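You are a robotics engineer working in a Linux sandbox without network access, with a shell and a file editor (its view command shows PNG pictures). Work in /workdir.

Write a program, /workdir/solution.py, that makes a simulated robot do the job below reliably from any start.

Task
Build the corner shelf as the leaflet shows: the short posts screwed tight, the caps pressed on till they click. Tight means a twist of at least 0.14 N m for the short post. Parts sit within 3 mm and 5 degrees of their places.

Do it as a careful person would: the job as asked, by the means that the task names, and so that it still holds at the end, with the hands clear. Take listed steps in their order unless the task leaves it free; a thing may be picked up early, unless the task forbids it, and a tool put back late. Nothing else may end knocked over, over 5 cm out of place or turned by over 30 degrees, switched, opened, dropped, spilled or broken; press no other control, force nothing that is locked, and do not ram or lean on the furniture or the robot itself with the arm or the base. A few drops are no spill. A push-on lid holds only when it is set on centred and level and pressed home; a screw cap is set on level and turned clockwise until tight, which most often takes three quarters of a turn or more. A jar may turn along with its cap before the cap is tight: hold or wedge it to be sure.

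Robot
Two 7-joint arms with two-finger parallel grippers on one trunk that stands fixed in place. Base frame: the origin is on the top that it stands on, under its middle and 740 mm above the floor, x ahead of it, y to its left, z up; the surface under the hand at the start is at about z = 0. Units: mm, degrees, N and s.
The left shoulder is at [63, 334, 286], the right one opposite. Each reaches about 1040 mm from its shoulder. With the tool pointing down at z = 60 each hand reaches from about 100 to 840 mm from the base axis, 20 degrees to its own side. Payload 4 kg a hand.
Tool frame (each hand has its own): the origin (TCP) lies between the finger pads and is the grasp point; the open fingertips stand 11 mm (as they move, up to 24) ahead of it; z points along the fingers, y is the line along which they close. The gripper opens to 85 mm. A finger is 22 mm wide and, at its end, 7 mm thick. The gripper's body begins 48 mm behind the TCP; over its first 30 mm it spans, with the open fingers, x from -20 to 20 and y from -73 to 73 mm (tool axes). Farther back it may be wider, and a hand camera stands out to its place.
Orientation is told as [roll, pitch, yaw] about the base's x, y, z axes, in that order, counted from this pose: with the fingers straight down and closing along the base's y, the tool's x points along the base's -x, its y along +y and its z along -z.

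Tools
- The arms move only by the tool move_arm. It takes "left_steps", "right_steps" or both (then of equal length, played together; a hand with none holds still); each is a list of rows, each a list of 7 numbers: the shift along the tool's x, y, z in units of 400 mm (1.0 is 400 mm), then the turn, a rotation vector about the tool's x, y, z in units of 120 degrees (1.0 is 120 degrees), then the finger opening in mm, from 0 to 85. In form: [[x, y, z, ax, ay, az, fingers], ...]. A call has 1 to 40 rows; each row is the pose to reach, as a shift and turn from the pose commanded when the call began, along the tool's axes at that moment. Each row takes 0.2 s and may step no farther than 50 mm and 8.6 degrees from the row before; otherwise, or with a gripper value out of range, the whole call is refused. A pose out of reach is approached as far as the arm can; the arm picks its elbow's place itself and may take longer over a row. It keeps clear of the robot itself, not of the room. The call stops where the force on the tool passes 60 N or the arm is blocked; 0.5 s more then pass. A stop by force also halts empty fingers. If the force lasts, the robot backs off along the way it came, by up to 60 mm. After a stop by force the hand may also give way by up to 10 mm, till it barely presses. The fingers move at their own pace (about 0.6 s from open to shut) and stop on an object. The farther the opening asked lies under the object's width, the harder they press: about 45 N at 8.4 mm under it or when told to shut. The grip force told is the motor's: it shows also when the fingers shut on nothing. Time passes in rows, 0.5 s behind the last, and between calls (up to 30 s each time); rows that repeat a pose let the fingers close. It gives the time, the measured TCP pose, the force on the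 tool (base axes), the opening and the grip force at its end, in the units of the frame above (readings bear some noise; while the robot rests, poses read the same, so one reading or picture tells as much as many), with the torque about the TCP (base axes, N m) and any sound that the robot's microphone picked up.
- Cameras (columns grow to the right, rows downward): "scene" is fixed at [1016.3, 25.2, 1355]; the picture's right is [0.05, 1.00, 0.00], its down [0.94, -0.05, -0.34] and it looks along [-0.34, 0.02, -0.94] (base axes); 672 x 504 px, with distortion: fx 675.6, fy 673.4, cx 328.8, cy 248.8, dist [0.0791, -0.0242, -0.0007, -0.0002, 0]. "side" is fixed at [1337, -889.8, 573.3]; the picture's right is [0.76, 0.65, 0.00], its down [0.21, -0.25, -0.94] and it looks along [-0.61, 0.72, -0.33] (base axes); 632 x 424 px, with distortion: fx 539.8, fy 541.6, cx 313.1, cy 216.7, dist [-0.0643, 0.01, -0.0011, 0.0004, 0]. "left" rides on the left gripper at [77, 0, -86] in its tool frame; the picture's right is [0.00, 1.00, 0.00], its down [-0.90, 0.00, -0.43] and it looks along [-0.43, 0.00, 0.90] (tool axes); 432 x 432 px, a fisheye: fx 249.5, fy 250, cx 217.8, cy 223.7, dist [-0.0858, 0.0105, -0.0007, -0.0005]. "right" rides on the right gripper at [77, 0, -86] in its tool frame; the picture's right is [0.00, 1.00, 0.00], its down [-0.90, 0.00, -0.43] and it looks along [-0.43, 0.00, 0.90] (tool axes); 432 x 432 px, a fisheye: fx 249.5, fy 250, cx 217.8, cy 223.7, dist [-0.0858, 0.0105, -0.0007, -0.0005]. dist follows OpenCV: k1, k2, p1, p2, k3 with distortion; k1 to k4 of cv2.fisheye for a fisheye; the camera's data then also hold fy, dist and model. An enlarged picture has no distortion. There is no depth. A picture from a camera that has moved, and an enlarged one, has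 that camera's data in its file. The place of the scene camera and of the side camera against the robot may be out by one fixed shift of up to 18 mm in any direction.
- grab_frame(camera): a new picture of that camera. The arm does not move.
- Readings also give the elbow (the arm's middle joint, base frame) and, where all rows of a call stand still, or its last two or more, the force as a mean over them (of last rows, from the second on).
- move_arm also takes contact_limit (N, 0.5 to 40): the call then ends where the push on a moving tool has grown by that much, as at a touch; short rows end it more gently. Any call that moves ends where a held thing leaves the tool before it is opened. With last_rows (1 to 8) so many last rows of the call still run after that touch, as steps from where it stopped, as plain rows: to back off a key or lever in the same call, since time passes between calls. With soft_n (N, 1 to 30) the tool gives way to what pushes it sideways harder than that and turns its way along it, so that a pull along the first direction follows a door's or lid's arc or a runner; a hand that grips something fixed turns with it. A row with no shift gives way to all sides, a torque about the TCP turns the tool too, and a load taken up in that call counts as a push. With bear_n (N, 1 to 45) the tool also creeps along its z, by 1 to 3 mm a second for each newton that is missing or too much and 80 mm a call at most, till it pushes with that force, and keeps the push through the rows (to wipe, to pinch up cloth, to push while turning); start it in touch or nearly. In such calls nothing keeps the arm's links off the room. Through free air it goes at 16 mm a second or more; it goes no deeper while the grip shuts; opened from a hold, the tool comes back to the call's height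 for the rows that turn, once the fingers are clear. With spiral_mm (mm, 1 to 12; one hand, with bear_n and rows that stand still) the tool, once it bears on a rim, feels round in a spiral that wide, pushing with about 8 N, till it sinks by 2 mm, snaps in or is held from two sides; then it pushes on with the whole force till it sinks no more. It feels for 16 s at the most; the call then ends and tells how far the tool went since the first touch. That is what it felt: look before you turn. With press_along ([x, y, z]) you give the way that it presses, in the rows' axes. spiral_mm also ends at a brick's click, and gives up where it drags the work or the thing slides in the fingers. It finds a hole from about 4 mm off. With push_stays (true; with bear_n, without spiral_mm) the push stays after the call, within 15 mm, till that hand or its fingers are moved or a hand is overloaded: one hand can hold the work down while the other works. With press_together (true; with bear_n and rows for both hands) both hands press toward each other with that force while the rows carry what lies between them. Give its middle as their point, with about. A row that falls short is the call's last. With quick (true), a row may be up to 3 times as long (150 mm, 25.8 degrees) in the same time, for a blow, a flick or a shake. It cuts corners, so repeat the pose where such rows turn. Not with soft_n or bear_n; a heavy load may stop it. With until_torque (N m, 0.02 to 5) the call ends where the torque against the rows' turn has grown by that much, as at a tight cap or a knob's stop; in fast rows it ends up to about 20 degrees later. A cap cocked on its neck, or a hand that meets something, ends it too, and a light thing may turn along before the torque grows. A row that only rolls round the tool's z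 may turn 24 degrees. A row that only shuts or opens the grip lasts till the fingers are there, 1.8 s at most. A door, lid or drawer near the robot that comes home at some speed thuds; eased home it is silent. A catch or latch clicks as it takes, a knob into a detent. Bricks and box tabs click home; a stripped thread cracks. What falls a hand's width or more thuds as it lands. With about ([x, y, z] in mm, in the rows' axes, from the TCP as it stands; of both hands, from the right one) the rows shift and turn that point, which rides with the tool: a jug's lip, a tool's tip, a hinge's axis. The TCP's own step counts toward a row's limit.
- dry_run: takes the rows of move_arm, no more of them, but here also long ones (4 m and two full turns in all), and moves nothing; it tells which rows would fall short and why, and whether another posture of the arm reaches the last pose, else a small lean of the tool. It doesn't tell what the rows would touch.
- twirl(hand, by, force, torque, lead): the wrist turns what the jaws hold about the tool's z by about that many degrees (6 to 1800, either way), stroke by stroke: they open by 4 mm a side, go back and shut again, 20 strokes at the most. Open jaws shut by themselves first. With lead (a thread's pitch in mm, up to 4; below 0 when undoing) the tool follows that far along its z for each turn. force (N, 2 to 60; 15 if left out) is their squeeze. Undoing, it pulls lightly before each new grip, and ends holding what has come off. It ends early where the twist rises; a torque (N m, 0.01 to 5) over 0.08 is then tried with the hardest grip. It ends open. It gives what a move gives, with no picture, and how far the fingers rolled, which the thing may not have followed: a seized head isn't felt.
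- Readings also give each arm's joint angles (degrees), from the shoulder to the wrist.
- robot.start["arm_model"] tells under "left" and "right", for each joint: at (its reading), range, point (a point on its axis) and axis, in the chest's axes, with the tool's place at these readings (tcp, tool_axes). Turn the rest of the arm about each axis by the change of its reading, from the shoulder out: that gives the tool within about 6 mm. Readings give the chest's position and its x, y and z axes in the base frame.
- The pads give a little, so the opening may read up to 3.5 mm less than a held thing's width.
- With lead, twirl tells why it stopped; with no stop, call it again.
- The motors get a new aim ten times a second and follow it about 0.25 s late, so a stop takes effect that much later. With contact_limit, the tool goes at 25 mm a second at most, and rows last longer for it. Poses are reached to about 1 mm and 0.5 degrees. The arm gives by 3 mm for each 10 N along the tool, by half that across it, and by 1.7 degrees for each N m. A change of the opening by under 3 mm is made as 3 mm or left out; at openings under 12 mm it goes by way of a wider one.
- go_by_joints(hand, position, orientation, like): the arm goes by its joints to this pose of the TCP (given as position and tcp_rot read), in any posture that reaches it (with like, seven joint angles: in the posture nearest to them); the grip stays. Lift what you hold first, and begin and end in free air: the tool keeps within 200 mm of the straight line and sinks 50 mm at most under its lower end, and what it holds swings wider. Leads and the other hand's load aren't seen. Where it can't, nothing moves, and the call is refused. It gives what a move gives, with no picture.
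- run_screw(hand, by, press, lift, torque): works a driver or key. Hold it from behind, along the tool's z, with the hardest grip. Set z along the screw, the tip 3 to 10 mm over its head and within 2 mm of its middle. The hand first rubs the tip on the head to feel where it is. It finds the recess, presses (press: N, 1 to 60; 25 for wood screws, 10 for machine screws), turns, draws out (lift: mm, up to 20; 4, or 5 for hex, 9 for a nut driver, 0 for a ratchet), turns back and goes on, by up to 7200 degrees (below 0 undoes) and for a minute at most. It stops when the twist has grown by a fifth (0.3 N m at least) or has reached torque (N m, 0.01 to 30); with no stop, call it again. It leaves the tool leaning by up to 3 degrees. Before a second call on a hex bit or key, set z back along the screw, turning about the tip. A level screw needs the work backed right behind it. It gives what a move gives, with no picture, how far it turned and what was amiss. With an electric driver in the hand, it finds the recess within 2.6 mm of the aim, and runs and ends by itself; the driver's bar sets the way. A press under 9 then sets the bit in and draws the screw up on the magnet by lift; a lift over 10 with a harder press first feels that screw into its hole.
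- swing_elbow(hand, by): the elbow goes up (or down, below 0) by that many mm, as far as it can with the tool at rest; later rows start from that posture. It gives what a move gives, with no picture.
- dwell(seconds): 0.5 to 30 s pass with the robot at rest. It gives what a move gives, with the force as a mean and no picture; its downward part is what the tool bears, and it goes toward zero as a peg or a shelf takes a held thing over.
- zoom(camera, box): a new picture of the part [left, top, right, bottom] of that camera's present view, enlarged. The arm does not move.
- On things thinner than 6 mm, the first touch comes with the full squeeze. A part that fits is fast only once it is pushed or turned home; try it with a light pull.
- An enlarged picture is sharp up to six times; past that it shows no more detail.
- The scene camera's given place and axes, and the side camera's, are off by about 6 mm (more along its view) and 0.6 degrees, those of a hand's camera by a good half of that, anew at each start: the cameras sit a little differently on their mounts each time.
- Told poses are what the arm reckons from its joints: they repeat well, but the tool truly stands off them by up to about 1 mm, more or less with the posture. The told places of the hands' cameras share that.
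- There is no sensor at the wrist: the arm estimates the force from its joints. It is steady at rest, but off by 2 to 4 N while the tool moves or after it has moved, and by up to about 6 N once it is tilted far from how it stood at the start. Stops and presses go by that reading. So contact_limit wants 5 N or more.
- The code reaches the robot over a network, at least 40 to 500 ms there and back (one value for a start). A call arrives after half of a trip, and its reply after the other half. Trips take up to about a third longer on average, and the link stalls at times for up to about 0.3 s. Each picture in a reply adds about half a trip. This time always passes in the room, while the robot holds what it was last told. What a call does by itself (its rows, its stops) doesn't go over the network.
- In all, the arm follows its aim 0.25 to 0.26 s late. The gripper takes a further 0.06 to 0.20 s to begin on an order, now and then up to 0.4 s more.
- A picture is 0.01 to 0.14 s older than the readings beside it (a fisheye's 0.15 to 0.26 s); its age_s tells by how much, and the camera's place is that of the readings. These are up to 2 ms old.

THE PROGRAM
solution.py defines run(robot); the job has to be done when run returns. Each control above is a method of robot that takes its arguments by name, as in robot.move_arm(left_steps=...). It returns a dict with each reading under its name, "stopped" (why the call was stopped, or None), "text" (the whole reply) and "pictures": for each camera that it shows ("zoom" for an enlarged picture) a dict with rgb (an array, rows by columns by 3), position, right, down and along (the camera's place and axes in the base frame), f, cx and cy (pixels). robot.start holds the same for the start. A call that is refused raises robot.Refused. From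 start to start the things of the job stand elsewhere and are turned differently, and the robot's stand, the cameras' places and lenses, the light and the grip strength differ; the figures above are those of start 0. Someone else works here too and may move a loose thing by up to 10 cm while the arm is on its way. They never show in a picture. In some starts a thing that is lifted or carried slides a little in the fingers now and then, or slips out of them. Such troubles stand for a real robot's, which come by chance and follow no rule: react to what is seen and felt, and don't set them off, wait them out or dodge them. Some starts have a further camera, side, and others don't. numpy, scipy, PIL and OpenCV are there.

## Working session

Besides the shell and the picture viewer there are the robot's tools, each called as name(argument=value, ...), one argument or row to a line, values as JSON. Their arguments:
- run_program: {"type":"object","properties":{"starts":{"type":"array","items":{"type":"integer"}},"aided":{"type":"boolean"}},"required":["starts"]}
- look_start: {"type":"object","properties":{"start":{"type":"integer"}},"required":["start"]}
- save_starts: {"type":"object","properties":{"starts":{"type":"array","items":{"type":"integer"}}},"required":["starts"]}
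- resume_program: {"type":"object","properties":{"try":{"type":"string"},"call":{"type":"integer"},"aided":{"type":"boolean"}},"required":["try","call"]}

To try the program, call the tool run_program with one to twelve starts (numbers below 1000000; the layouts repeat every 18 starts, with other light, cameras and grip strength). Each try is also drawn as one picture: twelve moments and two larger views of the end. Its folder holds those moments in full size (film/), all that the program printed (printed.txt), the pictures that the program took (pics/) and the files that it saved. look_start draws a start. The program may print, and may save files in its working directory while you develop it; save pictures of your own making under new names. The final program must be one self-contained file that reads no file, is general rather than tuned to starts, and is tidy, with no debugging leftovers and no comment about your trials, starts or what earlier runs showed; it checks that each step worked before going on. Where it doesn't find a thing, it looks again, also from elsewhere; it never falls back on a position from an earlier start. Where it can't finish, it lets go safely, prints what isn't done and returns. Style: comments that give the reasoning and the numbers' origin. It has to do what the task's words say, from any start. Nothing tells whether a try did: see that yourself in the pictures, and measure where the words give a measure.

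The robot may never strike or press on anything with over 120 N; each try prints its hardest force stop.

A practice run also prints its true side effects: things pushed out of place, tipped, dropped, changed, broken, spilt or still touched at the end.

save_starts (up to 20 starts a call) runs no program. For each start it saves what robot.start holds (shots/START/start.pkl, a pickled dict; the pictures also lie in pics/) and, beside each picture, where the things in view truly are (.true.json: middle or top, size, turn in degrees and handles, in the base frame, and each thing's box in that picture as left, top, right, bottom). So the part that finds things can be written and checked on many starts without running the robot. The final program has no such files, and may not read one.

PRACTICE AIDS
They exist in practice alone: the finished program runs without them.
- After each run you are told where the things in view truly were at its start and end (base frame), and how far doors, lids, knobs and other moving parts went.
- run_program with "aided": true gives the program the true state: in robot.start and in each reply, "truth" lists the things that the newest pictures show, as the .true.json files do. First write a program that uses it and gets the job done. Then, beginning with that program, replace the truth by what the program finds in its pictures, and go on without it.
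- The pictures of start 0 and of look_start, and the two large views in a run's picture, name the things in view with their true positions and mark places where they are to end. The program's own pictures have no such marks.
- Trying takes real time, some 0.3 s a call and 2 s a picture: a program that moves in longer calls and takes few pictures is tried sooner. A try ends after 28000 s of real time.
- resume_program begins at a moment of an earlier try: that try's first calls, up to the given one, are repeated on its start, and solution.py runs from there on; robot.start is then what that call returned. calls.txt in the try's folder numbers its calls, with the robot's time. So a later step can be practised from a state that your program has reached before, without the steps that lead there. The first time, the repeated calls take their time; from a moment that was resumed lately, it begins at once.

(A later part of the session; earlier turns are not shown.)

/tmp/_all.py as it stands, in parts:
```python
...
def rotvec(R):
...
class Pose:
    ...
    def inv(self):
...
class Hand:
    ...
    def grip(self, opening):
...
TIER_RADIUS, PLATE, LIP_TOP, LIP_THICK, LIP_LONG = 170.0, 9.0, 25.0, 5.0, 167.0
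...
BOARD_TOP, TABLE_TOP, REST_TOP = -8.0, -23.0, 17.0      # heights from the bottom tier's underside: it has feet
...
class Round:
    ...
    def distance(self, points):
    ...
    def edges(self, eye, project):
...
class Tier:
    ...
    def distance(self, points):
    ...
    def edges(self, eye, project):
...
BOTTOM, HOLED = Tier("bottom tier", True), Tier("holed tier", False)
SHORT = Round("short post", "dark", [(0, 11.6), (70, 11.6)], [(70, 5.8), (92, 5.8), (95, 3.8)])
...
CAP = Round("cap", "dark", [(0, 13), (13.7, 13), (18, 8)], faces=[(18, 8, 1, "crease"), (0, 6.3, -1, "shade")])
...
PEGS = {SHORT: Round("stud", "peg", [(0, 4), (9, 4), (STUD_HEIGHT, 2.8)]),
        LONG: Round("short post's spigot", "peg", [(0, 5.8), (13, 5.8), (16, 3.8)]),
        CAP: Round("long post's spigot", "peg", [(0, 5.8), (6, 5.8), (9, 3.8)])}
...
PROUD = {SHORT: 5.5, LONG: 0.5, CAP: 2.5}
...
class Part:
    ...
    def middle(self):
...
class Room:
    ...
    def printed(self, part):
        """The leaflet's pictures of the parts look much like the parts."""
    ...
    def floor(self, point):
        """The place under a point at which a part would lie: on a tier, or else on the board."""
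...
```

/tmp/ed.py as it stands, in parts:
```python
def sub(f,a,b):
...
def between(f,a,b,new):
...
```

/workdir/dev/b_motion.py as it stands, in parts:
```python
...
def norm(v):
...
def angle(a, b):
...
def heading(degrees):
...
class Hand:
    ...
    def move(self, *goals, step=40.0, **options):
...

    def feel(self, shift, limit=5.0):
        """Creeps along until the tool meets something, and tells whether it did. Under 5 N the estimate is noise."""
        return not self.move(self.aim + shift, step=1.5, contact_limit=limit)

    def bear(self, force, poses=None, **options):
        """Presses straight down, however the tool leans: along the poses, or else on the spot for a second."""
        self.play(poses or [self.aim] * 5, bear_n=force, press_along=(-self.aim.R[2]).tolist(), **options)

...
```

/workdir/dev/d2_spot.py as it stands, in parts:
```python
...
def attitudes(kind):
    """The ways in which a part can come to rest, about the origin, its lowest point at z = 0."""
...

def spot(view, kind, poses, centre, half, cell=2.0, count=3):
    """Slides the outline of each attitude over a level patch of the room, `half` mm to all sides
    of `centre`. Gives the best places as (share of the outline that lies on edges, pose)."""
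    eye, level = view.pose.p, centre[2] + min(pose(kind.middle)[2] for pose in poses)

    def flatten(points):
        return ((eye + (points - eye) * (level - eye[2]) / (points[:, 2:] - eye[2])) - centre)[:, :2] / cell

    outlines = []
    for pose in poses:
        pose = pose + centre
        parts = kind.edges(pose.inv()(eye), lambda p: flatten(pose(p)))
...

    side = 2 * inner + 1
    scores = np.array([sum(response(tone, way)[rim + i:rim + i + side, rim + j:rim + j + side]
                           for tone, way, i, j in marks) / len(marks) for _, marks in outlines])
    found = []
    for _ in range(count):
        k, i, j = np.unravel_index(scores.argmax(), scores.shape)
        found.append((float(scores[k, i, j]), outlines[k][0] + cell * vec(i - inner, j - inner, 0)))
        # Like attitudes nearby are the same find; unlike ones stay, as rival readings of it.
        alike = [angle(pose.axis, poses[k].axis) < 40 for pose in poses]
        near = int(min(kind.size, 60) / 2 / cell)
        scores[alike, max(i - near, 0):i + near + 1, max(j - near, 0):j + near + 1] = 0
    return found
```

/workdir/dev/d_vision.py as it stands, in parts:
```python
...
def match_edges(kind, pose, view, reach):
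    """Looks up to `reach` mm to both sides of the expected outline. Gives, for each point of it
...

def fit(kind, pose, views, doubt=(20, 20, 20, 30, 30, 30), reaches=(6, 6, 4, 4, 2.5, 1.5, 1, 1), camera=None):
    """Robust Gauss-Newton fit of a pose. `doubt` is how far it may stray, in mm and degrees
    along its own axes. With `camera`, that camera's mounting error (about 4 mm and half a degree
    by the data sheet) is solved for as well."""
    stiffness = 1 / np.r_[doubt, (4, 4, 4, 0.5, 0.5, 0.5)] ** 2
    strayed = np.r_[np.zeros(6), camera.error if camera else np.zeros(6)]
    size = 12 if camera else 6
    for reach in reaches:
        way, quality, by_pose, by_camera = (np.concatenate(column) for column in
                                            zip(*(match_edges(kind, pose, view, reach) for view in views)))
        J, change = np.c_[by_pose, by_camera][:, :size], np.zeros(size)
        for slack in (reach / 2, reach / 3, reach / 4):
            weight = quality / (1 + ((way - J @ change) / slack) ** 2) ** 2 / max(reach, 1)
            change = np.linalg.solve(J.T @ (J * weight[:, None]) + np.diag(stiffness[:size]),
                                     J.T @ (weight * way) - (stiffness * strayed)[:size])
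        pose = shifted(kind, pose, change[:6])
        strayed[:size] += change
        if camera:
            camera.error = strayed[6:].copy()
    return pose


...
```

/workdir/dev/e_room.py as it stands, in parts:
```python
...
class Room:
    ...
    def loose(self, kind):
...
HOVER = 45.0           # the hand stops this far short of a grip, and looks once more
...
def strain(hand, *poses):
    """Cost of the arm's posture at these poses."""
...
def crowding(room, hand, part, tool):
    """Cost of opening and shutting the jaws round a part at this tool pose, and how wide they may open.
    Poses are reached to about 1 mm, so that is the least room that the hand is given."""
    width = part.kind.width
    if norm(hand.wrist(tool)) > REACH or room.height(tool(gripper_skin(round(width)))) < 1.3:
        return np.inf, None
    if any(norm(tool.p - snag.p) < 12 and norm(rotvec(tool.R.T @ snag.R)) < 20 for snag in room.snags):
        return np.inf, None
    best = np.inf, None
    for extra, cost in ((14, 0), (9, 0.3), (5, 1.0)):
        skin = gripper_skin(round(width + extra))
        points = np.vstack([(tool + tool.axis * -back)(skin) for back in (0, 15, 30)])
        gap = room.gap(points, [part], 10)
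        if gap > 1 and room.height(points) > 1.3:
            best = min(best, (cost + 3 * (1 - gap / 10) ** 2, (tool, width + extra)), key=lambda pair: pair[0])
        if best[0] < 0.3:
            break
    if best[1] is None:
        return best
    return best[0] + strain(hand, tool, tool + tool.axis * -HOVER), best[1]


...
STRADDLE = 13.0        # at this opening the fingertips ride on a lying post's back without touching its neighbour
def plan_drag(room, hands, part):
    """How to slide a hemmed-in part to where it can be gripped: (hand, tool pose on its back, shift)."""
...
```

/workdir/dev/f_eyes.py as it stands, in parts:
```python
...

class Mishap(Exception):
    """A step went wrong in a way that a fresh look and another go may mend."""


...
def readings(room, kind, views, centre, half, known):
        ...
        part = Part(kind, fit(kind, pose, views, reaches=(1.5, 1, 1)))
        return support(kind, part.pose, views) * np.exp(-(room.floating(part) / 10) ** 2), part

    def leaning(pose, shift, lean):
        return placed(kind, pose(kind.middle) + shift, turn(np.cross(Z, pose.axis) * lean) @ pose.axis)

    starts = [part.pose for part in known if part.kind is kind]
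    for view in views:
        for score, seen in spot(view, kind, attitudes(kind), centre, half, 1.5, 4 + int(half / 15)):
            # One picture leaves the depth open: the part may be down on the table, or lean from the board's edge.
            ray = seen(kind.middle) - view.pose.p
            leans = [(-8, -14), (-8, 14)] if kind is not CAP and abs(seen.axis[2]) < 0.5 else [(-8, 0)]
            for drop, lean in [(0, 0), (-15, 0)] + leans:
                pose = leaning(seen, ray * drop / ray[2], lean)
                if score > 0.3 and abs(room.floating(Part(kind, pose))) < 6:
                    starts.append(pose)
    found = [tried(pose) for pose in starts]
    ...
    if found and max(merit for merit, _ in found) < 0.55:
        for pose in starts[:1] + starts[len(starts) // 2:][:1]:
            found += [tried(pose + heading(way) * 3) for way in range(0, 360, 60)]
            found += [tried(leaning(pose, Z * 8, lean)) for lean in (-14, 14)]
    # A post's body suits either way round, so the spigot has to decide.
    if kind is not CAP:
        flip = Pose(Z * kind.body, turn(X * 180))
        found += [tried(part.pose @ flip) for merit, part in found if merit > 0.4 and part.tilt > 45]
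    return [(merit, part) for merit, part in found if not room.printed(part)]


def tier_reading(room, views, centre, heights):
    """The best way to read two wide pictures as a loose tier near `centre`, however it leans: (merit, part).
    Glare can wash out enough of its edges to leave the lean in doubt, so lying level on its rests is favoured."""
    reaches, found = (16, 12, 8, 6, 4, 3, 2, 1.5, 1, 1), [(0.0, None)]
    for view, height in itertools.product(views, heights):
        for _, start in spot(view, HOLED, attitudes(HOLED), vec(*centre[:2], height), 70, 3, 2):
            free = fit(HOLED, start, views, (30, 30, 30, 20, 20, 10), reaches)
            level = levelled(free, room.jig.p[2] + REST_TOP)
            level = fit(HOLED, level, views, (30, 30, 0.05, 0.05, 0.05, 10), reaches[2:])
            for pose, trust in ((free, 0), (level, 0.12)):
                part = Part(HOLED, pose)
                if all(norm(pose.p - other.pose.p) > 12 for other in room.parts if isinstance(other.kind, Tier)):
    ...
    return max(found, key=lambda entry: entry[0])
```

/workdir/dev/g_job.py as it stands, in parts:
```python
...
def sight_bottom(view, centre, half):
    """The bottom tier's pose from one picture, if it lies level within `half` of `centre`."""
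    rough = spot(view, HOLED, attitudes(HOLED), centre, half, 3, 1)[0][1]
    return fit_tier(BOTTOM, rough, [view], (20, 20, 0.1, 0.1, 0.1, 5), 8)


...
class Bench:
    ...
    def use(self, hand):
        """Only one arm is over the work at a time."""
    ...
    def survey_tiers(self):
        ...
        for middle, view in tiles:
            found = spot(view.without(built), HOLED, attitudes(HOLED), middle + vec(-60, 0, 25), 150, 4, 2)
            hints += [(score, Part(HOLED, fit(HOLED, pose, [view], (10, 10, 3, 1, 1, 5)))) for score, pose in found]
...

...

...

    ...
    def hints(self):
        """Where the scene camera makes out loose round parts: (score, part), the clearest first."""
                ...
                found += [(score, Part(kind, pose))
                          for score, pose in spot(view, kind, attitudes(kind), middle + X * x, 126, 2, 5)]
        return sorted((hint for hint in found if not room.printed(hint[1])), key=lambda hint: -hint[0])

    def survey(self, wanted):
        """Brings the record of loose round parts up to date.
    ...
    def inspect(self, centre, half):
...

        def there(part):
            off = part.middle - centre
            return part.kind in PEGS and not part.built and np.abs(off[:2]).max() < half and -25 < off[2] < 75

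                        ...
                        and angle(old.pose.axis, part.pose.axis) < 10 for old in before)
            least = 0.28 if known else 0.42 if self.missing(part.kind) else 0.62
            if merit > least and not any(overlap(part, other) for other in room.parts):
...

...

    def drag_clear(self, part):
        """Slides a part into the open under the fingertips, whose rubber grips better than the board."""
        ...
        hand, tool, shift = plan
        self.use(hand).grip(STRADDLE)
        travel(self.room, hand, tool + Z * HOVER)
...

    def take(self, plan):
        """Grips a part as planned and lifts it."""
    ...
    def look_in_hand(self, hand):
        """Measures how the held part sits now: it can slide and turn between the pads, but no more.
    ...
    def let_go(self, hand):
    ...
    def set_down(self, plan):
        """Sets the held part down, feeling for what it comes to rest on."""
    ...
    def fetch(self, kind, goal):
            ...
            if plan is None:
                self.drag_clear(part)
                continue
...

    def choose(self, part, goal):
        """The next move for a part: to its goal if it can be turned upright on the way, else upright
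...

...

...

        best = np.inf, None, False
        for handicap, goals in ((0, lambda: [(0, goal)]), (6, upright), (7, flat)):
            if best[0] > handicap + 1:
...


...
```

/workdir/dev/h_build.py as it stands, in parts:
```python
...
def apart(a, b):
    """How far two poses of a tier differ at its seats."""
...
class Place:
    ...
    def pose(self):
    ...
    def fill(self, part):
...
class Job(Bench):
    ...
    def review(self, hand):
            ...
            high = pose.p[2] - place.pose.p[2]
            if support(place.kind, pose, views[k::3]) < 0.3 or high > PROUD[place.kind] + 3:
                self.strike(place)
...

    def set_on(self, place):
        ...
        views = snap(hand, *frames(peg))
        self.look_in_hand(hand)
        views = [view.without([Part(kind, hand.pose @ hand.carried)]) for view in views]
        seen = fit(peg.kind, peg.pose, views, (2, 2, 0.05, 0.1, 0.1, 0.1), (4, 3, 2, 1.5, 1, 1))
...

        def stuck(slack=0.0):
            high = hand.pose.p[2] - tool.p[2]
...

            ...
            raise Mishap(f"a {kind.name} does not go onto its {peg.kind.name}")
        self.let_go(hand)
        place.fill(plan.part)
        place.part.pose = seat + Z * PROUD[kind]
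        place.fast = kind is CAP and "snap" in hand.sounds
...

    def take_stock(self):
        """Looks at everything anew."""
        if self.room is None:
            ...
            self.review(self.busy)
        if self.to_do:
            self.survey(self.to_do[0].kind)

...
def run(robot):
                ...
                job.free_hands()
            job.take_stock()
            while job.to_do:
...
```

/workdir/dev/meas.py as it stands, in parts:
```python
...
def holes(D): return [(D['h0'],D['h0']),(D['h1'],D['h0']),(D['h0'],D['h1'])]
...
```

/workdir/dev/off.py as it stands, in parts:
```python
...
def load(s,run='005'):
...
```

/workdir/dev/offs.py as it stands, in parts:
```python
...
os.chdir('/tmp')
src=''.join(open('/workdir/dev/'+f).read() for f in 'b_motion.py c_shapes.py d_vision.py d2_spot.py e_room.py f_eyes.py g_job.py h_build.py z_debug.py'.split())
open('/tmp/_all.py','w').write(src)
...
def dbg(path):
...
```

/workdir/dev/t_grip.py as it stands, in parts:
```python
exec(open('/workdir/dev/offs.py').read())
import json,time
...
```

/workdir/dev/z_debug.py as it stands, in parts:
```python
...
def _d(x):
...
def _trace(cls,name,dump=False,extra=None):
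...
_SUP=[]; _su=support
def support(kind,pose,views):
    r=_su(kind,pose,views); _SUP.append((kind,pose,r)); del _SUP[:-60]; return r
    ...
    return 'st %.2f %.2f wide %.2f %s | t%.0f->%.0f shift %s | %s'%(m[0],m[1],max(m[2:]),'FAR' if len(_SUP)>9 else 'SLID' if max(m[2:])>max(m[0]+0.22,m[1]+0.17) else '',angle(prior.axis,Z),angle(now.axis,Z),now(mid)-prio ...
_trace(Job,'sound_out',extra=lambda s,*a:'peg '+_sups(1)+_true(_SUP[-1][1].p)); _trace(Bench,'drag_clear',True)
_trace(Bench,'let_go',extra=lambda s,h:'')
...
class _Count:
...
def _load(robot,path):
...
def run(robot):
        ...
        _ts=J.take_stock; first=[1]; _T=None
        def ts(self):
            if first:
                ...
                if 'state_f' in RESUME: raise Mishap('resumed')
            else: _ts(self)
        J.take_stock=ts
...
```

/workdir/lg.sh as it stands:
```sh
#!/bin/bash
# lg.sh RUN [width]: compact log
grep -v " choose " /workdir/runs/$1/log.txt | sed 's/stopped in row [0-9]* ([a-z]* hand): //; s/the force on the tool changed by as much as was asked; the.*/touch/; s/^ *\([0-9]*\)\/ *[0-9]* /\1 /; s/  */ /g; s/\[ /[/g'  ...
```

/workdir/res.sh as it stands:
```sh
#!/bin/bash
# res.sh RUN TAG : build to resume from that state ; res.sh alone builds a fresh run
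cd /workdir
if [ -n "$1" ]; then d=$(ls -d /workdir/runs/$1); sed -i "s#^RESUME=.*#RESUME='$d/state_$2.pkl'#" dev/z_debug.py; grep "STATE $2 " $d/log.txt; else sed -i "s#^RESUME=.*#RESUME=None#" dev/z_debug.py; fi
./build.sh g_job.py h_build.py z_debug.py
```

View /tmp/m.png

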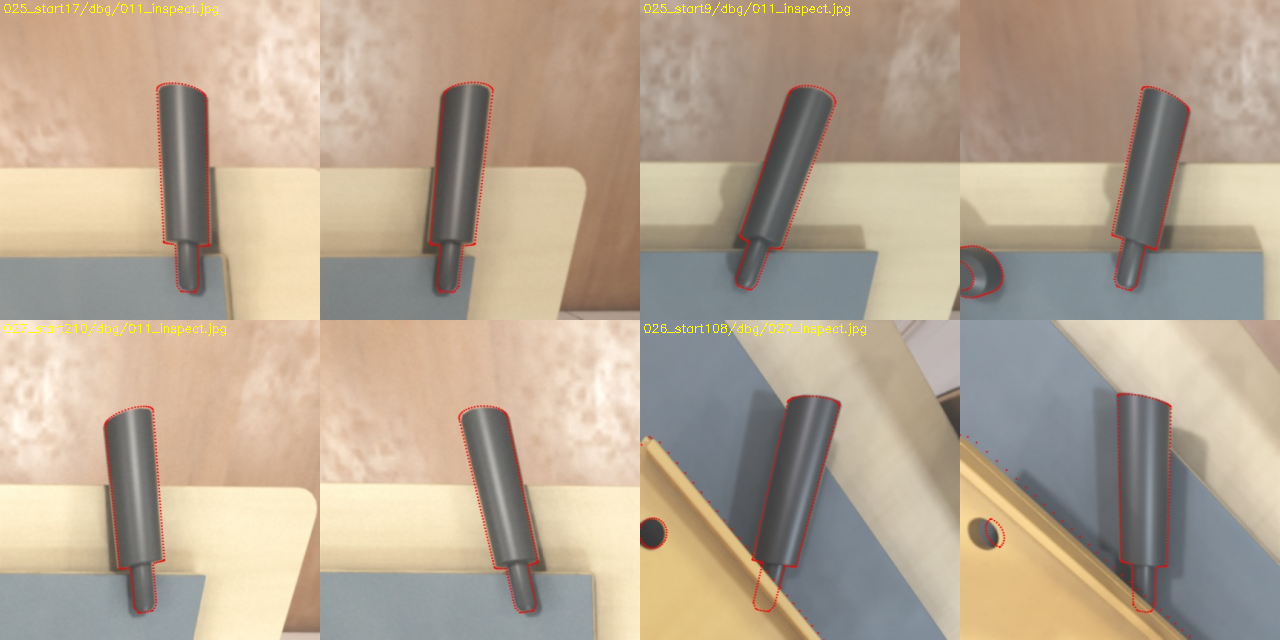

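```bash
cd /workdir && for k in l c; do grep -h " review " runs/02[3-7]*/log.txt | grep -o " ${k}0\.[0-9]*" | sort | uniq -c | awk '{printf "%s:%s ", $2,$1}' | cut -c1-420; echo; done; cat /tmp/ed.py
```

```text
l0.00:205 l0.01:2 l0.34:1 l0.44:1 l0.46:1 l0.47:1 l0.49:4 l0.50:4 l0.51:1 l0.52:3 l0.53:1 l0.54:1 l0.55:2 l0.56:4 l0.57:1 l0.58:5 l0.59:3 l0.60:3 l0.61:2 l0.62:6 l0.63:6 l0.64:7 l0.65:7 l0.66:7 l0.67:11 l0.68:9 l0.69:7 l0.70:8 l0.71:10 l0.72:5 l0.73:13 l0.74:9 l0.75:11 l0.76:10 l0.77:12 l0.78:11 l0.79:9 l0.80:17 l0.81:10 l0.82:10 l0.83:15 l0.84:15 l0.85:18 l0.86:12 l0.87:20 l0.88:19 l0.89:22 l0.90:15 l0.91:15 l0.92:6

c0.00:3 c0.01:1 c0.03:3 c0.04:27 c0.05:56 c0.06:69 c0.07:45 c0.08:12 c0.09:4 c0.14:1 c0.30:1 c0.33:1 c0.36:3 c0.41:1 c0.49:1 c0.50:1 c0.51:1 c0.52:1 c0.67:1 c0.69:3 c0.70:11 c0.71:12 c0.72:17 c0.73:18 c0.74:12 c0.75:10 c0.76:4 c0.77:2 c0.78:9 c0.79:12 c0.80:13 c0.81:12 c0.82:10 c0.83:14 c0.84:15 c0.85:14 c0.86:12 c0.87:8 c0.88:2 c0.89:3 c0.90:1 

def sub(f,a,b):
    s=open(f).read(); assert s.count(a)==1,(f,a,s.count(a)); open(f,'w').write(s.replace(a,b))
def between(f,a,b,new):
    s=open(f).read(); i=s.index(a); j=s.index(b,i) if b else len(s); open(f,'w').write(s[:i]+new+s[j:])
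```

```bash
cd /workdir && grep " review " runs/02[3-7]*/log.txt | grep -E " c0\.(14|3[0-9]|4[0-9]|5[0-9])" | sed 's/  */ /g; s/runs.//; s/.log.txt//; s/review.*None h[^]]*\]//' | cut -c1-200
```

```text
024_start3: 601/ 639 review [left] => None c0.14 b0.79[366.3 -19.9 22.3] s0.59[391.8 6.8 32.8] s0.00 s0.00 #3 (12s)
025_start15: 916/1266 review [right] => None c0.36[702.6 50.5 12.9] b0.74[366.5 -21. 22.5] s0.55[391.9 6. 33.3] s0.40[506.9 7.1 32.8] s0.56[390.5 120.4 32.5] #34 (9s)
025_start15: 1007/1371 review [right] => None c0.41[693.7 48.4 11.4] b0.76[366.5 -21.1 22.4] s0.60[391.8 5.6 32.9] s0.46[506.9 6.8 32.5] s0.57[390.6 119.8 32.4] #41 (10s)
025_start15: 1098/1475 review [right] => None c0.50[696.5 49.1 7.8] b0.71[366.3 -20.9 22.3] s0.61[391.8 5.5 32.4] s0.41[507.1 7.1 32.4] s0.49[390.9 119.9 32.3] #48 (10s)
025_start15: 1190/1585 review [right] => None c0.36[702.5 50.3 12.8] b0.71[366.3 -20.9 22.5] s0.59[391.7 5.6 32.6] s0.43[506.9 7. 32.2] s0.55[390.3 120. 32.1] #55 (10s)
025_start15: 1263/1674 review [left] => None c0.36[702.6 50.5 12.9] b0.92[366.8 -20.7 22.9] s0.62[392.2 5.8 33.1] s0.57[507.4 7.3 33. ] s0.61[391.2 120.6 32.8] #61 (11s)
025_start15: 1599/2086 review [right] => None c0.30[689.7 48.8 15.4] h0.86[365. -21.6 102.1] l0.78[391.6 4.9 112. ] l0.67[506. 7. 111.9] l0.87[389.5 120. 112.2] #85 (9s)
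025_start15: 1678/2169 review [right] => None c0.49[697.4 49.3 8. ] h0.84[365. -21.4 101.9] l0.85[391.6 4.9 111.9] l0.66[506.1 7. 111.6] l0.86[389.5 120.2 112.2] #91 (10s)
025_start15: 1754/2251 review [right] => None c0.51[695.1 49. 8.9] h0.82[365. -21.6 101.9] l0.86[391.6 5.1 112.2] l0.67[505.8 7. 112. ] l0.86[389.4 120.2 112.2] #97 (10s)
025_start15: 1828/2324 review [right] => None c0.52[694.9 49.1 8.4] h0.85[364.8 -21.6 102.3] l0.85[391.6 4.7 112. ] l0.71[505.9 7.2 111.1] l0.85[389.2 120. 112.1] #103 (9s)
026_start100: 1400/1917 review [right] => None c0.33[ 579.7 -186.8 21.8] h0.87[365.8 -68.8 102.3] l0.79[391. -43.5 112.5] l0.72[506.2 -45.6 111.3] l0.96[392.9 72. 112.3] #51 (15s)
```

```bash
cd /workdir && mkdir -p dev/old027 && cp dev/[b-h]_*.py dev/d2_spot.py dev/z_debug.py dev/old027/ && cat > /tmp/e1.py <<'E'
exec(open('/tmp/ed.py').read())
import os; os.chdir('/workdir/dev')
between('b_motion.py','    def feel(self','    def bear(self','''    def feel(self, shift):
        """Creeps along until the tool meets something, and tells whether it did. Under 5 N the estimate is noise,
        and it may jump by more as the arm sets off, so a touch in the first 3 mm has to come again."""
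        start = self.aim
        free = self.move(start + shift, step=1.5, contact_limit=5)
        if not free and norm(self.pose.p - start.p) < 3:
            free = self.move(start + shift, step=1.5, contact_limit=8)
        return not free

''')
between('d_vision.py','def support(kind','def fit(kind','''def evidence(kind, pose, view):
    """How well each visible point of the outline lies on an edge (to 0.5 mm or a pixel), and which way it faces."""
    slack = max(0.5, norm(view.pose.p - pose.p) / view.f)
    way, quality, _, by_camera = match_edges(kind, pose, view, 2 * slack)
    return quality * np.exp(-0.5 * (way / slack) ** 2), -by_camera[:, :3] * (1, 1, 0)


def support(kind, pose, views):
    """The share of the visible outline that lies on edges. It is a geometric mean over the pictures,
    since a wrong reading may well suit one of them."""
    found = [evidence(kind, pose, view)[0] for view in views]
    shares = [marks.sum() / max(len(marks), 25) for marks in found if len(marks) > 10 or isinstance(kind, Round)]
    return float(np.prod(shares) ** (1 / len(shares))) if shares else 0.0


def enclosed(part, view):
    """Whether the outline has edges to all sides. A shady gap between other things has not."""
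    marks, normals = evidence(part.kind, part.pose, view)
    sides = [marks[normals @ heading(way) > 0.4] for way in range(0, 360, 30)]
    return all(side.mean() > 0.08 for side in sides if len(side) > 4)


''')
sub('d2_spot.py','''def spot(view, kind, poses, centre, half, cell=2.0, count=3):
    """Slides the outline of each attitude over a level patch of the room, `half` mm to all sides
    of `centre`. Gives the best places as (share of the outline that lies on edges, pose)."""
    eye, level''','''def spot(view, kind, centre, half, cell, count, rivals=True):
    """Slides the outline of each attitude over a level patch of the room, `half` mm to all sides of `centre`.
    Gives the best places as (share of the outline that lies on edges, pose); with `rivals`, also unlike
    attitudes at the same place."""
    poses = attitudes(kind)
    eye, level''')
sub('d2_spot.py','''        # Like attitudes nearby are the same find; unlike ones stay, as rival readings of it.
        alike = [angle(pose.axis, poses[k].axis) < 40 for pose in poses]''','''        alike = [not rivals or angle(pose.axis, poses[k].axis) < 40 for pose in poses]''')
sub('f_eyes.py','spot(view, kind, attitudes(kind), centre','spot(view, kind, centre')
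sub('f_eyes.py','spot(view, HOLED, attitudes(HOLED), vec','spot(view, HOLED, vec')
sub('g_job.py','spot(view, HOLED, attitudes(HOLED), centre','spot(view, HOLED, centre')
sub('g_job.py','HOLED, attitudes(HOLED), middle','HOLED, middle')
sub('g_job.py','spot(view, kind, attitudes(kind), middle + X * x, 126, 2, 5)]','spot(view, kind, middle + X * x, 126, 2, 5, rivals=False)]')
sub('f_eyes.py','''    def leaning(pose''','''    def plausible(part):
        # A cap's outline is so short that other things' edges can make up half of it.
        whole = kind is not CAP or any(enclosed(part, view) for view in views)
        return whole and part.middle[2] - room.floor(part.middle)[2] < HIGHEST and not room.printed(part)

    def leaning(pose''')
sub('f_eyes.py','for merit, part in found if not room.printed(part)]','for merit, part in found if merit > FAINTEST and plausible(part)]')
sub('f_eyes.py','''class Mishap(Exception):''','''HIGHEST = 75.0      # no loose part's middle is higher over its floor: that of an upright long post is at 57 mm
FAINTEST = 0.28     # the share of its outline that a part in the arm's shadow still shows


class Mishap(Exception):''')
sub('g_job.py','-25 < off[2] < 75','-25 < off[2] < HIGHEST')
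sub('g_job.py','least = 0.28 if known','least = FAINTEST if known')
sub('h_build.py','views[k::3]) < 0.3 or','views[k::3]) < 0.2 or')
between('h_build.py','        def stuck(slack','        self.let_go(hand)\n        place.fill(plan.part)\n        place.part.pose = seat','''        def stuck():
            return "snap" not in hand.sounds and hand.pose.p[2] - tool.p[2] > (PROUD[kind] + peg.kind.straight) / 2

        for width in (4, 7):
            if stuck():
                hand.bear(8, spiral_mm=width)
        # A part that has slid in the fingers only seems stuck. A short post is therefore never lifted again:
        # its thread takes hold at once and would bring the tier along.
        if stuck() and kind is not SHORT:
            raise Mishap(f"a {kind.name} does not go onto its {peg.kind.name}")
''')
sub('h_build.py','''            self.look_in_hand(hand)
            if apart(hand.pose @ hand.carried, place.pose) < 4.5:''','''            # Once it is less than its own thickness too high, all three are through their holes.
            self.look_in_hand(hand)
            if apart(hand.pose @ hand.carried, place.pose) < PLATE - 1:''')
E
python3 /tmp/e1.py; grep -n "attitudes" dev/[b-h]*.py
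```

```text
dev/d2_spot.py:10:def attitudes(kind):
dev/d2_spot.py:23:    attitudes at the same place."""
dev/d2_spot.py:24:    poses = attitudes(kind)
```

```bash
cd /workdir && cat > /tmp/e2.py <<'E'
exec(open('/tmp/ed.py').read())
import os; os.chdir('/workdir/dev')
sub('e_room.py','''    if any(norm(tool.p - snag.p) < 12 and norm(rotvec(tool.R.T @ snag.R)) < 20 for snag in room.snags):
        return np.inf, None
''','')
sub('e_room.py','''    return best[0] + strain(hand, tool, tool + tool.axis * -HOVER), best[1]''',
'''    snags = sum(norm(tool.p - snag.p) < 12 and norm(rotvec(tool.R.T @ snag.R)) < 20 for snag in room.snags)
    return best[0] + 6 * snags + strain(hand, tool, tool + tool.axis * -HOVER), best[1]''')
between('g_job.py','    def drag_clear(self','        self.use(hand).grip(STRADDLE)','''    def make_room(self, part):
        """Frees a hemmed-in part: it is slid into the open, or else a neighbour is taken away."""
        room, skin = self.room, part.pose(part.kind.skin)
        plan = plan_drag(room, self.hands, part) if part.kind is CAP or part.tilt > 45 else None
        if plan:
            return self.drag(part, *plan)
        for other in [other for kind in PEGS for other in room.loose(kind) if other is not part]:
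            plan = other.kind.distance(other.pose.inv()(skin)).min() < 40 and self.choose(other)[0]
            if plan:
                self.take(plan)
                return self.set_down(plan)
        raise Mishap(f"there is no room to grip a {part.kind.name}")

    def drag(self, part, hand, tool, shift):
        """Slides a part along under the fingertips, whose rubber grips better than the board."""
''')
sub('g_job.py','self.drag_clear(part)','self.make_room(part)')
sub('g_job.py','def choose(self, part, goal):','def choose(self, part, goal=None):')
sub('g_job.py','lambda: [(0, goal)])','lambda: [(0, goal)] if goal else [])')
sub('h_build.py','''    def take_stock(self):
        """Looks at everything anew."""''','''    def take_stock(self, forget):
        """Looks at everything anew. With `forget`, no loose part is taken to be where it was last seen."""''')
sub('h_build.py','''        if self.to_do:
            self.survey(self''','''        if forget:
            self.room.parts = [part for part in self.room.parts if part.built or part.kind is HOLED]
        if self.to_do:
            self.survey(self''')
sub('h_build.py','job.take_stock()','job.take_stock(forget=setbacks.count(len(job.to_do)) == 3)')
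sub('z_debug.py',"_trace(Bench,'drag_clear',True)","_trace(Bench,'drag',True); _trace(Bench,'make_room')")
sub('z_debug.py',"def ts(self):","def ts(self,forget):")
sub('z_debug.py',"else: _ts(self)","else: _ts(self,forget)")
E
python3 /tmp/e2.py; awk 'length>120' dev/[b-h]_*.py dev/d2_spot.py; cat > /tmp/a3.py <<'E'
exec(open('/workdir/dev/offs.py').read())
job=_load(None,'/workdir/runs/027_start204/state_f685.pkl'); room=job.room
views,parts=dbg('027_start204/dbg/060')
middles = room.jig([(165, y, BOARD_TOP) for y in (-305, -55, 195, 445)])
job.tiles=lambda:list(zip(middles,views[:4]))
for s,h in job.hints()[:8]: print('%.2f'%s,_d(h))
# enclosed on all recorded caps
n=0
for k,s,e,run,i,d in pickle.load(open('/tmp/merits.pkl','rb')):
    if k=='cap':
        views,parts=dbg(run+'/dbg/%03d'%i); p=[p for p in parts if _d(p)==d][0]
        ok=[enclosed(p,v) for v in views[-2:]]; n+=1
        if not all(ok): print(run,i,d,'%.2f'%s,ok)
print(n)
E
python3 /tmp/a3.py
```

```text
0.89 C[ 685.3 -103.1   24.3] t0 b0
0.73 S[ 687.3 -101.1   62.8] t0 b0
0.69 C[ 579.3 -133.1   24.3] t0 b0
0.51 C[ 571.3 -131.1   27.7] t135 b150
0.46 C[ 693.3 -103.1   30.9] t45 b-0
0.46 C[687.3 -95.1  30.9] t45 b90
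0.42 C[ 407.3 -277.1   24.3] t0 b0
0.42 L[ 691.2 -423.1   27.3] t90 b90
026_start100 5 C[642.  197.4  24.9] t0 b162 0.64 [False, True]
027_start203 44 C[382.9 225.5  28.1] t90 b90 0.40 [False, False]
027_start203 60 C[381.6 228.6  28.1] t90 b90 0.25 [False, False]
027_start203 64 C[382.7 225.5  28.1] t90 b90 0.36 [False, False]
027_start203 68 C[382.9 225.2  28.1] t90 b90 0.34 [False, False]
027_start203 72 C[382.8 225.4  28.1] t90 b91 0.32 [False, False]
027_start203 76 C[382.7 225.5  28.1] t90 b90 0.29 [False, False]
027_start203 80 C[382.7 225.4  28.1] t90 b90 0.33 [False, False]
027_start204 62 C[355.9 -12.6 234. ] t74 b-179 0.42 [False, False]
027_start208 5 C[641.9 197.1  24.1] t0 b175 0.61 [False, True]
228
```

```bash
cd /workdir && sed -i 's/126, 2, 5, rivals=False/126, 2, 8, rivals=False/' dev/g_job.py && ./res.sh 027_start204 f685
```

```text
 1417/2023 STATE f685 call 685
```

resume_program(
  try="027_start204",
  call=685,
  aided=true,
)

```text
start 204: the program ran to its end; ended at 1723 s after 195 calls; force stops 0; side effects: none; picture: runs/028_start204/film.png
truly, at the start (base frame, mm): holed tier middle [450.0, -290.0, 53.0], turned 90.0 degrees; holed tier middle [450.0, 220.0, 53.0], turned 90.0 degrees; long post middle [600.0, 170.0, 72.0], turned 90.0 degrees; long post middle [600.0, 235.0, 72.0], turned 90.0 degrees; long post middle [600.0, 300.0, 72.0], turned 90.0 degrees; short post middle [683.0, -201.0, 15.0], turned -57.0 degrees; post cap middle [535.0, -393.0, 24.0], turned -132.0 degrees; short post middle [646.0, -428.0, 27.0], turned 88.0 degrees; post cap middle [685.0, -105.0, 9.0], turned -160.0 degrees; short post middle [562.0, -163.0, 27.0], turned 142.0 degrees; post cap middle [554.0, 167.0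, 24.0], turned -52.0 degrees; studded bottom tier middle [450.0, -35.0, 32.0], turned 90.0 degrees; corner shelf kit board middle [495.0, -35.0, 20.0], turned 90.0 degrees; corner shelf leaflet middle [194.0, -37.0, 133.0], turned 92.0 degrees
truly, at the end (base frame, mm): holed tier middle [449.0, -36.0, 219.0], turned 90.0 degrees; holed tier middle [450.0, -35.0, 115.0], turned 90.0 degrees; long post middle [390.0, 21.0, 168.0], turned 72.0 degrees; long post middle [505.0, -94.0, 168.0], turned 14.0 degrees; long post middle [390.0, -94.0, 168.0], turned 55.0 degrees; short post middle [390.0, -94.0, 80.0], turned -44.0 degrees; post cap middle [390.0, 21.0, 225.0], turned 165.0 degrees; short post middle [505.0, -94.0, 80.0], turned -43.0 degrees; post cap middle [505.0, -94.0, 225.0], turned 136.0 degrees; short post middle [390.0, 21.0, 80.0], turned -52.0 degrees; post cap middle [390.0, -94.0, 225.0], turned 108.0 degrees; seat cover middle [289.0, 569.0, 58.0], its own corners [[418.0, 686.0, 59.0], [170.0, 691.0, 59.0], [163.0, 458.0, 59.0], [411.0, 454.0, 59.0]], 100% lying open; stool seat board middle [290.0, 570.0, 49.0], turned 180.0 degrees
truly, parts that move: first panel cam turns from 0 (shut) to 170 (open) degrees: -0 at the start, -0 to -0 on the way, -0 at the end; island right top drawer slides from 0 (shut) to 351 (open) mm: 0 at the start, 0 to 0 on the way, 0 at the end
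```

```bash
cd /workdir && ./lg.sh 028_start204 170 | grep "TROUBLE\|WORK\|survey \|inspect \[" | head -20; ./res.sh 027_start203 f492
```

```text
1417 TROUBLE Mishap('resumed') 
1464 inspect [[535.1 -393.3 14.8], 45.00] => [] #3 (18s)
1475 inspect [[579.3 -135.1 14.8], 45.00] => [C[579.3 -134.8 24.5] t180 b44] #4 (15s)
1475 survey [cap] => None [C[685.1 -105.4 9.8] t0 b162, C[579.3 -134.8 24.5] t180 b44] (50s)
1475 === WORK 10 cap
1488 inspect [[685.1 -105.4 14.8], 25] => [C[685. -105.4 9.8] t0 b-130] #5 (18s)
1557 === WORK 11 cap
1570 inspect [[579.3 -134.8 14.8], 25] => [C[579.4 -134.7 24.5] t180 b-126] #9 (19s)
1629 inspect [[608.9 92.5 14.8], 25] => [C[600.2 93.1 28.3] t90 b93] #12 (26s)
 1121/1570 STATE f492 call 492
```

resume_program(
  try="027_start203",
  call=492,
  aided=true,
)

```text
start 203: the program ran to its end; ended at 1952 s after 536 calls; force stops 0; side effects: none; picture: runs/029_start203/film.png
truly, at the start (base frame, mm): holed tier middle [400.0, -240.0, 53.0], turned 90.0 degrees; holed tier middle [400.0, 270.0, 53.0], turned 90.0 degrees; long post middle [550.0, 220.0, 72.0], turned 90.0 degrees; long post middle [550.0, 285.0, 72.0], turned 90.0 degrees; long post middle [550.0, 350.0, 72.0], turned 90.0 degrees; short post middle [631.0, -236.0, 12.0], turned -87.0 degrees; post cap middle [582.0, 101.0, 24.0], turned 149.0 degrees; short post middle [532.0, -206.0, 27.0], turned -31.0 degrees; post cap middle [562.0, -96.0, 24.0], turned -23.0 degrees; short post middle [633.0, -44.0, 12.0], turned 105.0 degrees; post cap middle [488.0, -146.0, 24.0], turned -67.0 degrees; studded bottom tier middle [400.0, 15.0, 32.0], turned 90.0 degrees; corner shelf kit board middle [445.0, 15.0, 20.0], turned 90.0 degrees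; corner shelf leaflet middle [160.0, 15.0, 133.0], turned 90.0 degrees
truly, at the end (base frame, mm): holed tier middle [400.0, 14.0, 219.0], turned 91.0 degrees; holed tier middle [401.0, 14.0, 115.0], turned 90.0 degrees; long post middle [457.0, -45.0, 168.0], turned 97.0 degrees; long post middle [341.0, -46.0, 168.0], turned 57.0 degrees; long post middle [340.0, 70.0, 168.0], turned 166.0 degrees; short post middle [340.0, 70.0, 80.0], turned -68.0 degrees; post cap middle [341.0, -46.0, 225.0], turned 174.0 degrees; short post middle [456.0, -44.0, 80.0], turned -103.0 degrees; post cap middle [340.0, 70.0, 225.0], turned -68.0 degrees; short post middle [341.0, -45.0, 80.0], turned 46.0 degrees; post cap middle [457.0, -45.0, 225.0], turned -68.0 degrees; seat cover middle [239.0, 619.0, 58.0], its own corners [[368.0, 736.0, 59.0], [120.0, 741.0, 59.0], [113.0, 508.0, 59.0], [361.0, 504.0, 59.0]], 100% lying open; stool seat board middle [240.0, 620.0, 49.0], turned 180.0 degrees
truly, parts that move: island right top drawer slides from 0 (shut) to 351 (open) mm: 0 at the start, 0 to 0 on the way, 0 at the end
```

```bash
cd /workdir && ./lg.sh 029_start203 190 | grep "TROUBLE\|WORK\|survey \|inspect \[\|make_room\|drag\|look_in" | head -40; ./res.sh 027_start209 c323
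```

```text
1121 TROUBLE Mishap('resumed') 
1171 inspect [[549.9 349.4 14.8], 45.00] => [] #3 (14s)
1182 inspect [[372.9 204.8 14.8], 45.00] => [L[372.9 204.6 27.1] t90 b180] #4 (12s)
1197 inspect [[490.9 -145.2 14.8], 45.00] => [C[487.7 -146.1 24.3] t0 b0] #5 (15s)
1197 survey [long post] => None [L[550.1 284.5 72.1] t0 b-62, L[550.2 219.2 72.1] t0 b117, C[581.9 100.4 24.6] t0 b-117, C[561.7 -96.3 24.5] t0 b-10, H[386.3 -253.5 49.3] t0 b0, L[372.9 204.
1197 === WORK 5 long post
1214 inspect [[550.1 284.5 14.8], 25] => [L[550. 284.4 72.1] t0 b-136] #6 (15s)
1241 look_in_hand [left] => None st 0.32 0.32 wide 0.34 | t0->0 shift [0. 0. 0.8] | TRUE-l [0.8 0.5 -1.4] t0 y57.0 #8 (3s)
1271 === WORK 6 long post
1286 inspect [[550.2 219.2 14.8], 25] => [L[550.2 219.5 72.1] t0 b167] #10 (13s)
1310 look_in_hand [left] => RAISED #12 (6s)
1310 TROUBLE Mishap('a long post is not to be seen in the left hand') 
1318 look_in_hand [left] => None st 0.57 0.57 wide 0.60 | t0->0 shift [-0. 0. -0.1] | TRUE-l [0.2 -0.1 -0.5] t0 y90.0 #13 (2s)
1359 survey [long post] => None [C[581.9 100.4 24.6] t0 b-117, C[561.7 -96.3 24.5] t0 b-10, L[372.9 204.6 27.1] t90 b180, C[487.7 -146.1 24.3] t0 b0, L[551. 219.6 72. ] t0 b108, H[386.2 -253
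1359 === WORK 6 long post
1377 inspect [[551. 219.6 14.8], 25] => [L[550.6 219.2 72.1] t0 b-112] #17 (14s)
1401 look_in_hand [left] => None st 0.46 0.45 wide 0.48 | t0->0 shift [0. -0.1 -0.1] | TRUE-l [-0.6 0.1 -1. ] t0 y97.0 #19 (2s)
1430 === WORK 7 long post
1443 inspect [[372.9 204.6 14.8], 25] => [L[373.3 205. 27.1] t90 b180] #21 (11s)
1477 look_in_hand [left] => None st 0.87 0.87 wide 0.88 | t89->89 shift [-0.1 0. 0. ] | TRUE-l [0.4 -0.4 -1.2] t89 y1.0 #23 (2s)
1494 inspect [[583.6 166.3 14.8], 25] => [L[584.2 166.4 27.5] t90 b90] #24 (8s)
1522 look_in_hand [left] => None st 0.38 0.38 wide 0.40 | t0->0 shift [-0. 0. 0.6] | TRUE-l [-0.6 -0.7 -1. ] t0 y165.0 #26 (3s)
1553 === WORK 8 holed tier
1606 look_in_hand [right] => None st 0.45 0.50 wide 0.69 SLID | t0->0 shift [-0.7 0.4 -0.5] | TRUE-h [0.9 0.3 -0.5] t1 y90.0 #31 (5s)
1618 look_in_hand [right] => None st 0.57 0.56 wide 0.75 | t1->1 shift [0.1 0.1 0.3] | TRUE-h [0.4 0.3 0.2] t0 y90.0 #32 (12s)
1632 === WORK 9 cap
1651 inspect [[581.9 100.4 14.8], 25] => [C[582. 96.4 24.6] t0 b30] #34 (17s)
1704 look_in_hand [left] => None st 0.90 0.91 wide 0.92 | t0->0 shift [-0.1 0.1 0.5] | TRUE-p [0.2 0.4 -1.5] t0 y166.0 #36 (3s)
1751 === WORK 10 cap
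1769 inspect [[487.7 -146.1 14.8], 25] => [C[487.9 -146.1 24.3] t0 b-46] #38 (18s)
1796 look_in_hand [right] => None st 0.82 0.82 wide 0.86 | t0->0 shift [-0.1 -0. -0.1] | TRUE-p [-0.1 -0.2 0.2] t0 y-68.0 #40 (3s)
1844 === WORK 11 cap
1857 inspect [[561.7 -96.3 14.8], 25] => [C[561.9 -96.3 24.5] t0 b8] #42 (15s)
1894 look_in_hand [right] => None st 0.73 0.73 wide 0.77 | t0->0 shift [-0. 0.2 -0.2] | TRUE-p [-0.3 0. 0.1] t0 y-89.0 #44 (3s)
  729/1081 STATE c323 call 323
```

resume_program(
  try="027_start209",
  call=323,
  aided=true,
)

```text
start 209: the program ran to its end; ended at 1661 s after 541 calls; force stops 0; side effects: none; picture: runs/030_start209/film.png
truly, at the start (base frame, mm): holed tier middle [450.0, -190.0, 53.0], turned 90.0 degrees; holed tier middle [450.0, 320.0, 53.0], turned 90.0 degrees; long post middle [600.0, 270.0, 72.0], turned 90.0 degrees; long post middle [600.0, 335.0, 72.0], turned 90.0 degrees; long post middle [600.0, 400.0, 72.0], turned 90.0 degrees; short post middle [688.0, 19.0, 12.0], turned 7.0 degrees; post cap middle [613.0, -59.0, 24.0], turned -44.0 degrees; short post middle [537.0, -329.0, 27.0], turned -7.0 degrees; post cap middle [549.0, 296.0, 24.0], turned -165.0 degrees; short post middle [655.0, -284.0, 27.0], turned -55.0 degrees; post cap middle [673.0, -47.0, 9.0], turned 150.0 degrees; studded bottom tier middle [450.0, 65.0, 32.0], turned 90.0 degrees; corner shelf kit board middle [495.0, 65.0, 20.0], turned 90.0 degrees; corner shelf leaflet middle [191.0, 61.0, 133.0], turned 89.0 degrees
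truly, at the end (base frame, mm): holed tier middle [448.0, 66.0, 219.0], turned 91.0 degrees; holed tier middle [449.0, 65.0, 115.0], turned 90.0 degrees; long post middle [389.0, 121.0, 168.0], turned 53.0 degrees; long post middle [505.0, 6.0, 168.0], turned 55.0 degrees; long post middle [390.0, 6.0, 168.0], turned 47.0 degrees; short post middle [505.0, 6.0, 80.0], turned -44.0 degrees; post cap middle [389.0, 121.0, 225.0], turned -153.0 degrees; short post middle [390.0, 121.0, 80.0], turned -45.0 degrees; post cap middle [390.0, 6.0, 225.0], turned -46.0 degrees; short post middle [390.0, 6.0, 80.0], turned -158.0 degrees; post cap middle [505.0, 6.0, 225.0], turned 67.0 degrees; seat cover middle [288.0, 669.0, 58.0], its own corners [[418.0, 786.0, 59.0], [170.0, 791.0, 59.0], [163.0, 559.0, 59.0], [411.0, 554.0, 59.0]], 100% lying open; stool seat board middle [290.0, 670.0, 49.0], turned 180.0 degrees
truly, parts that move: island right top drawer slides from 0 (shut) to 351 (open) mm: 0 at the start, 0 to 0 on the way, 0 at the end
```

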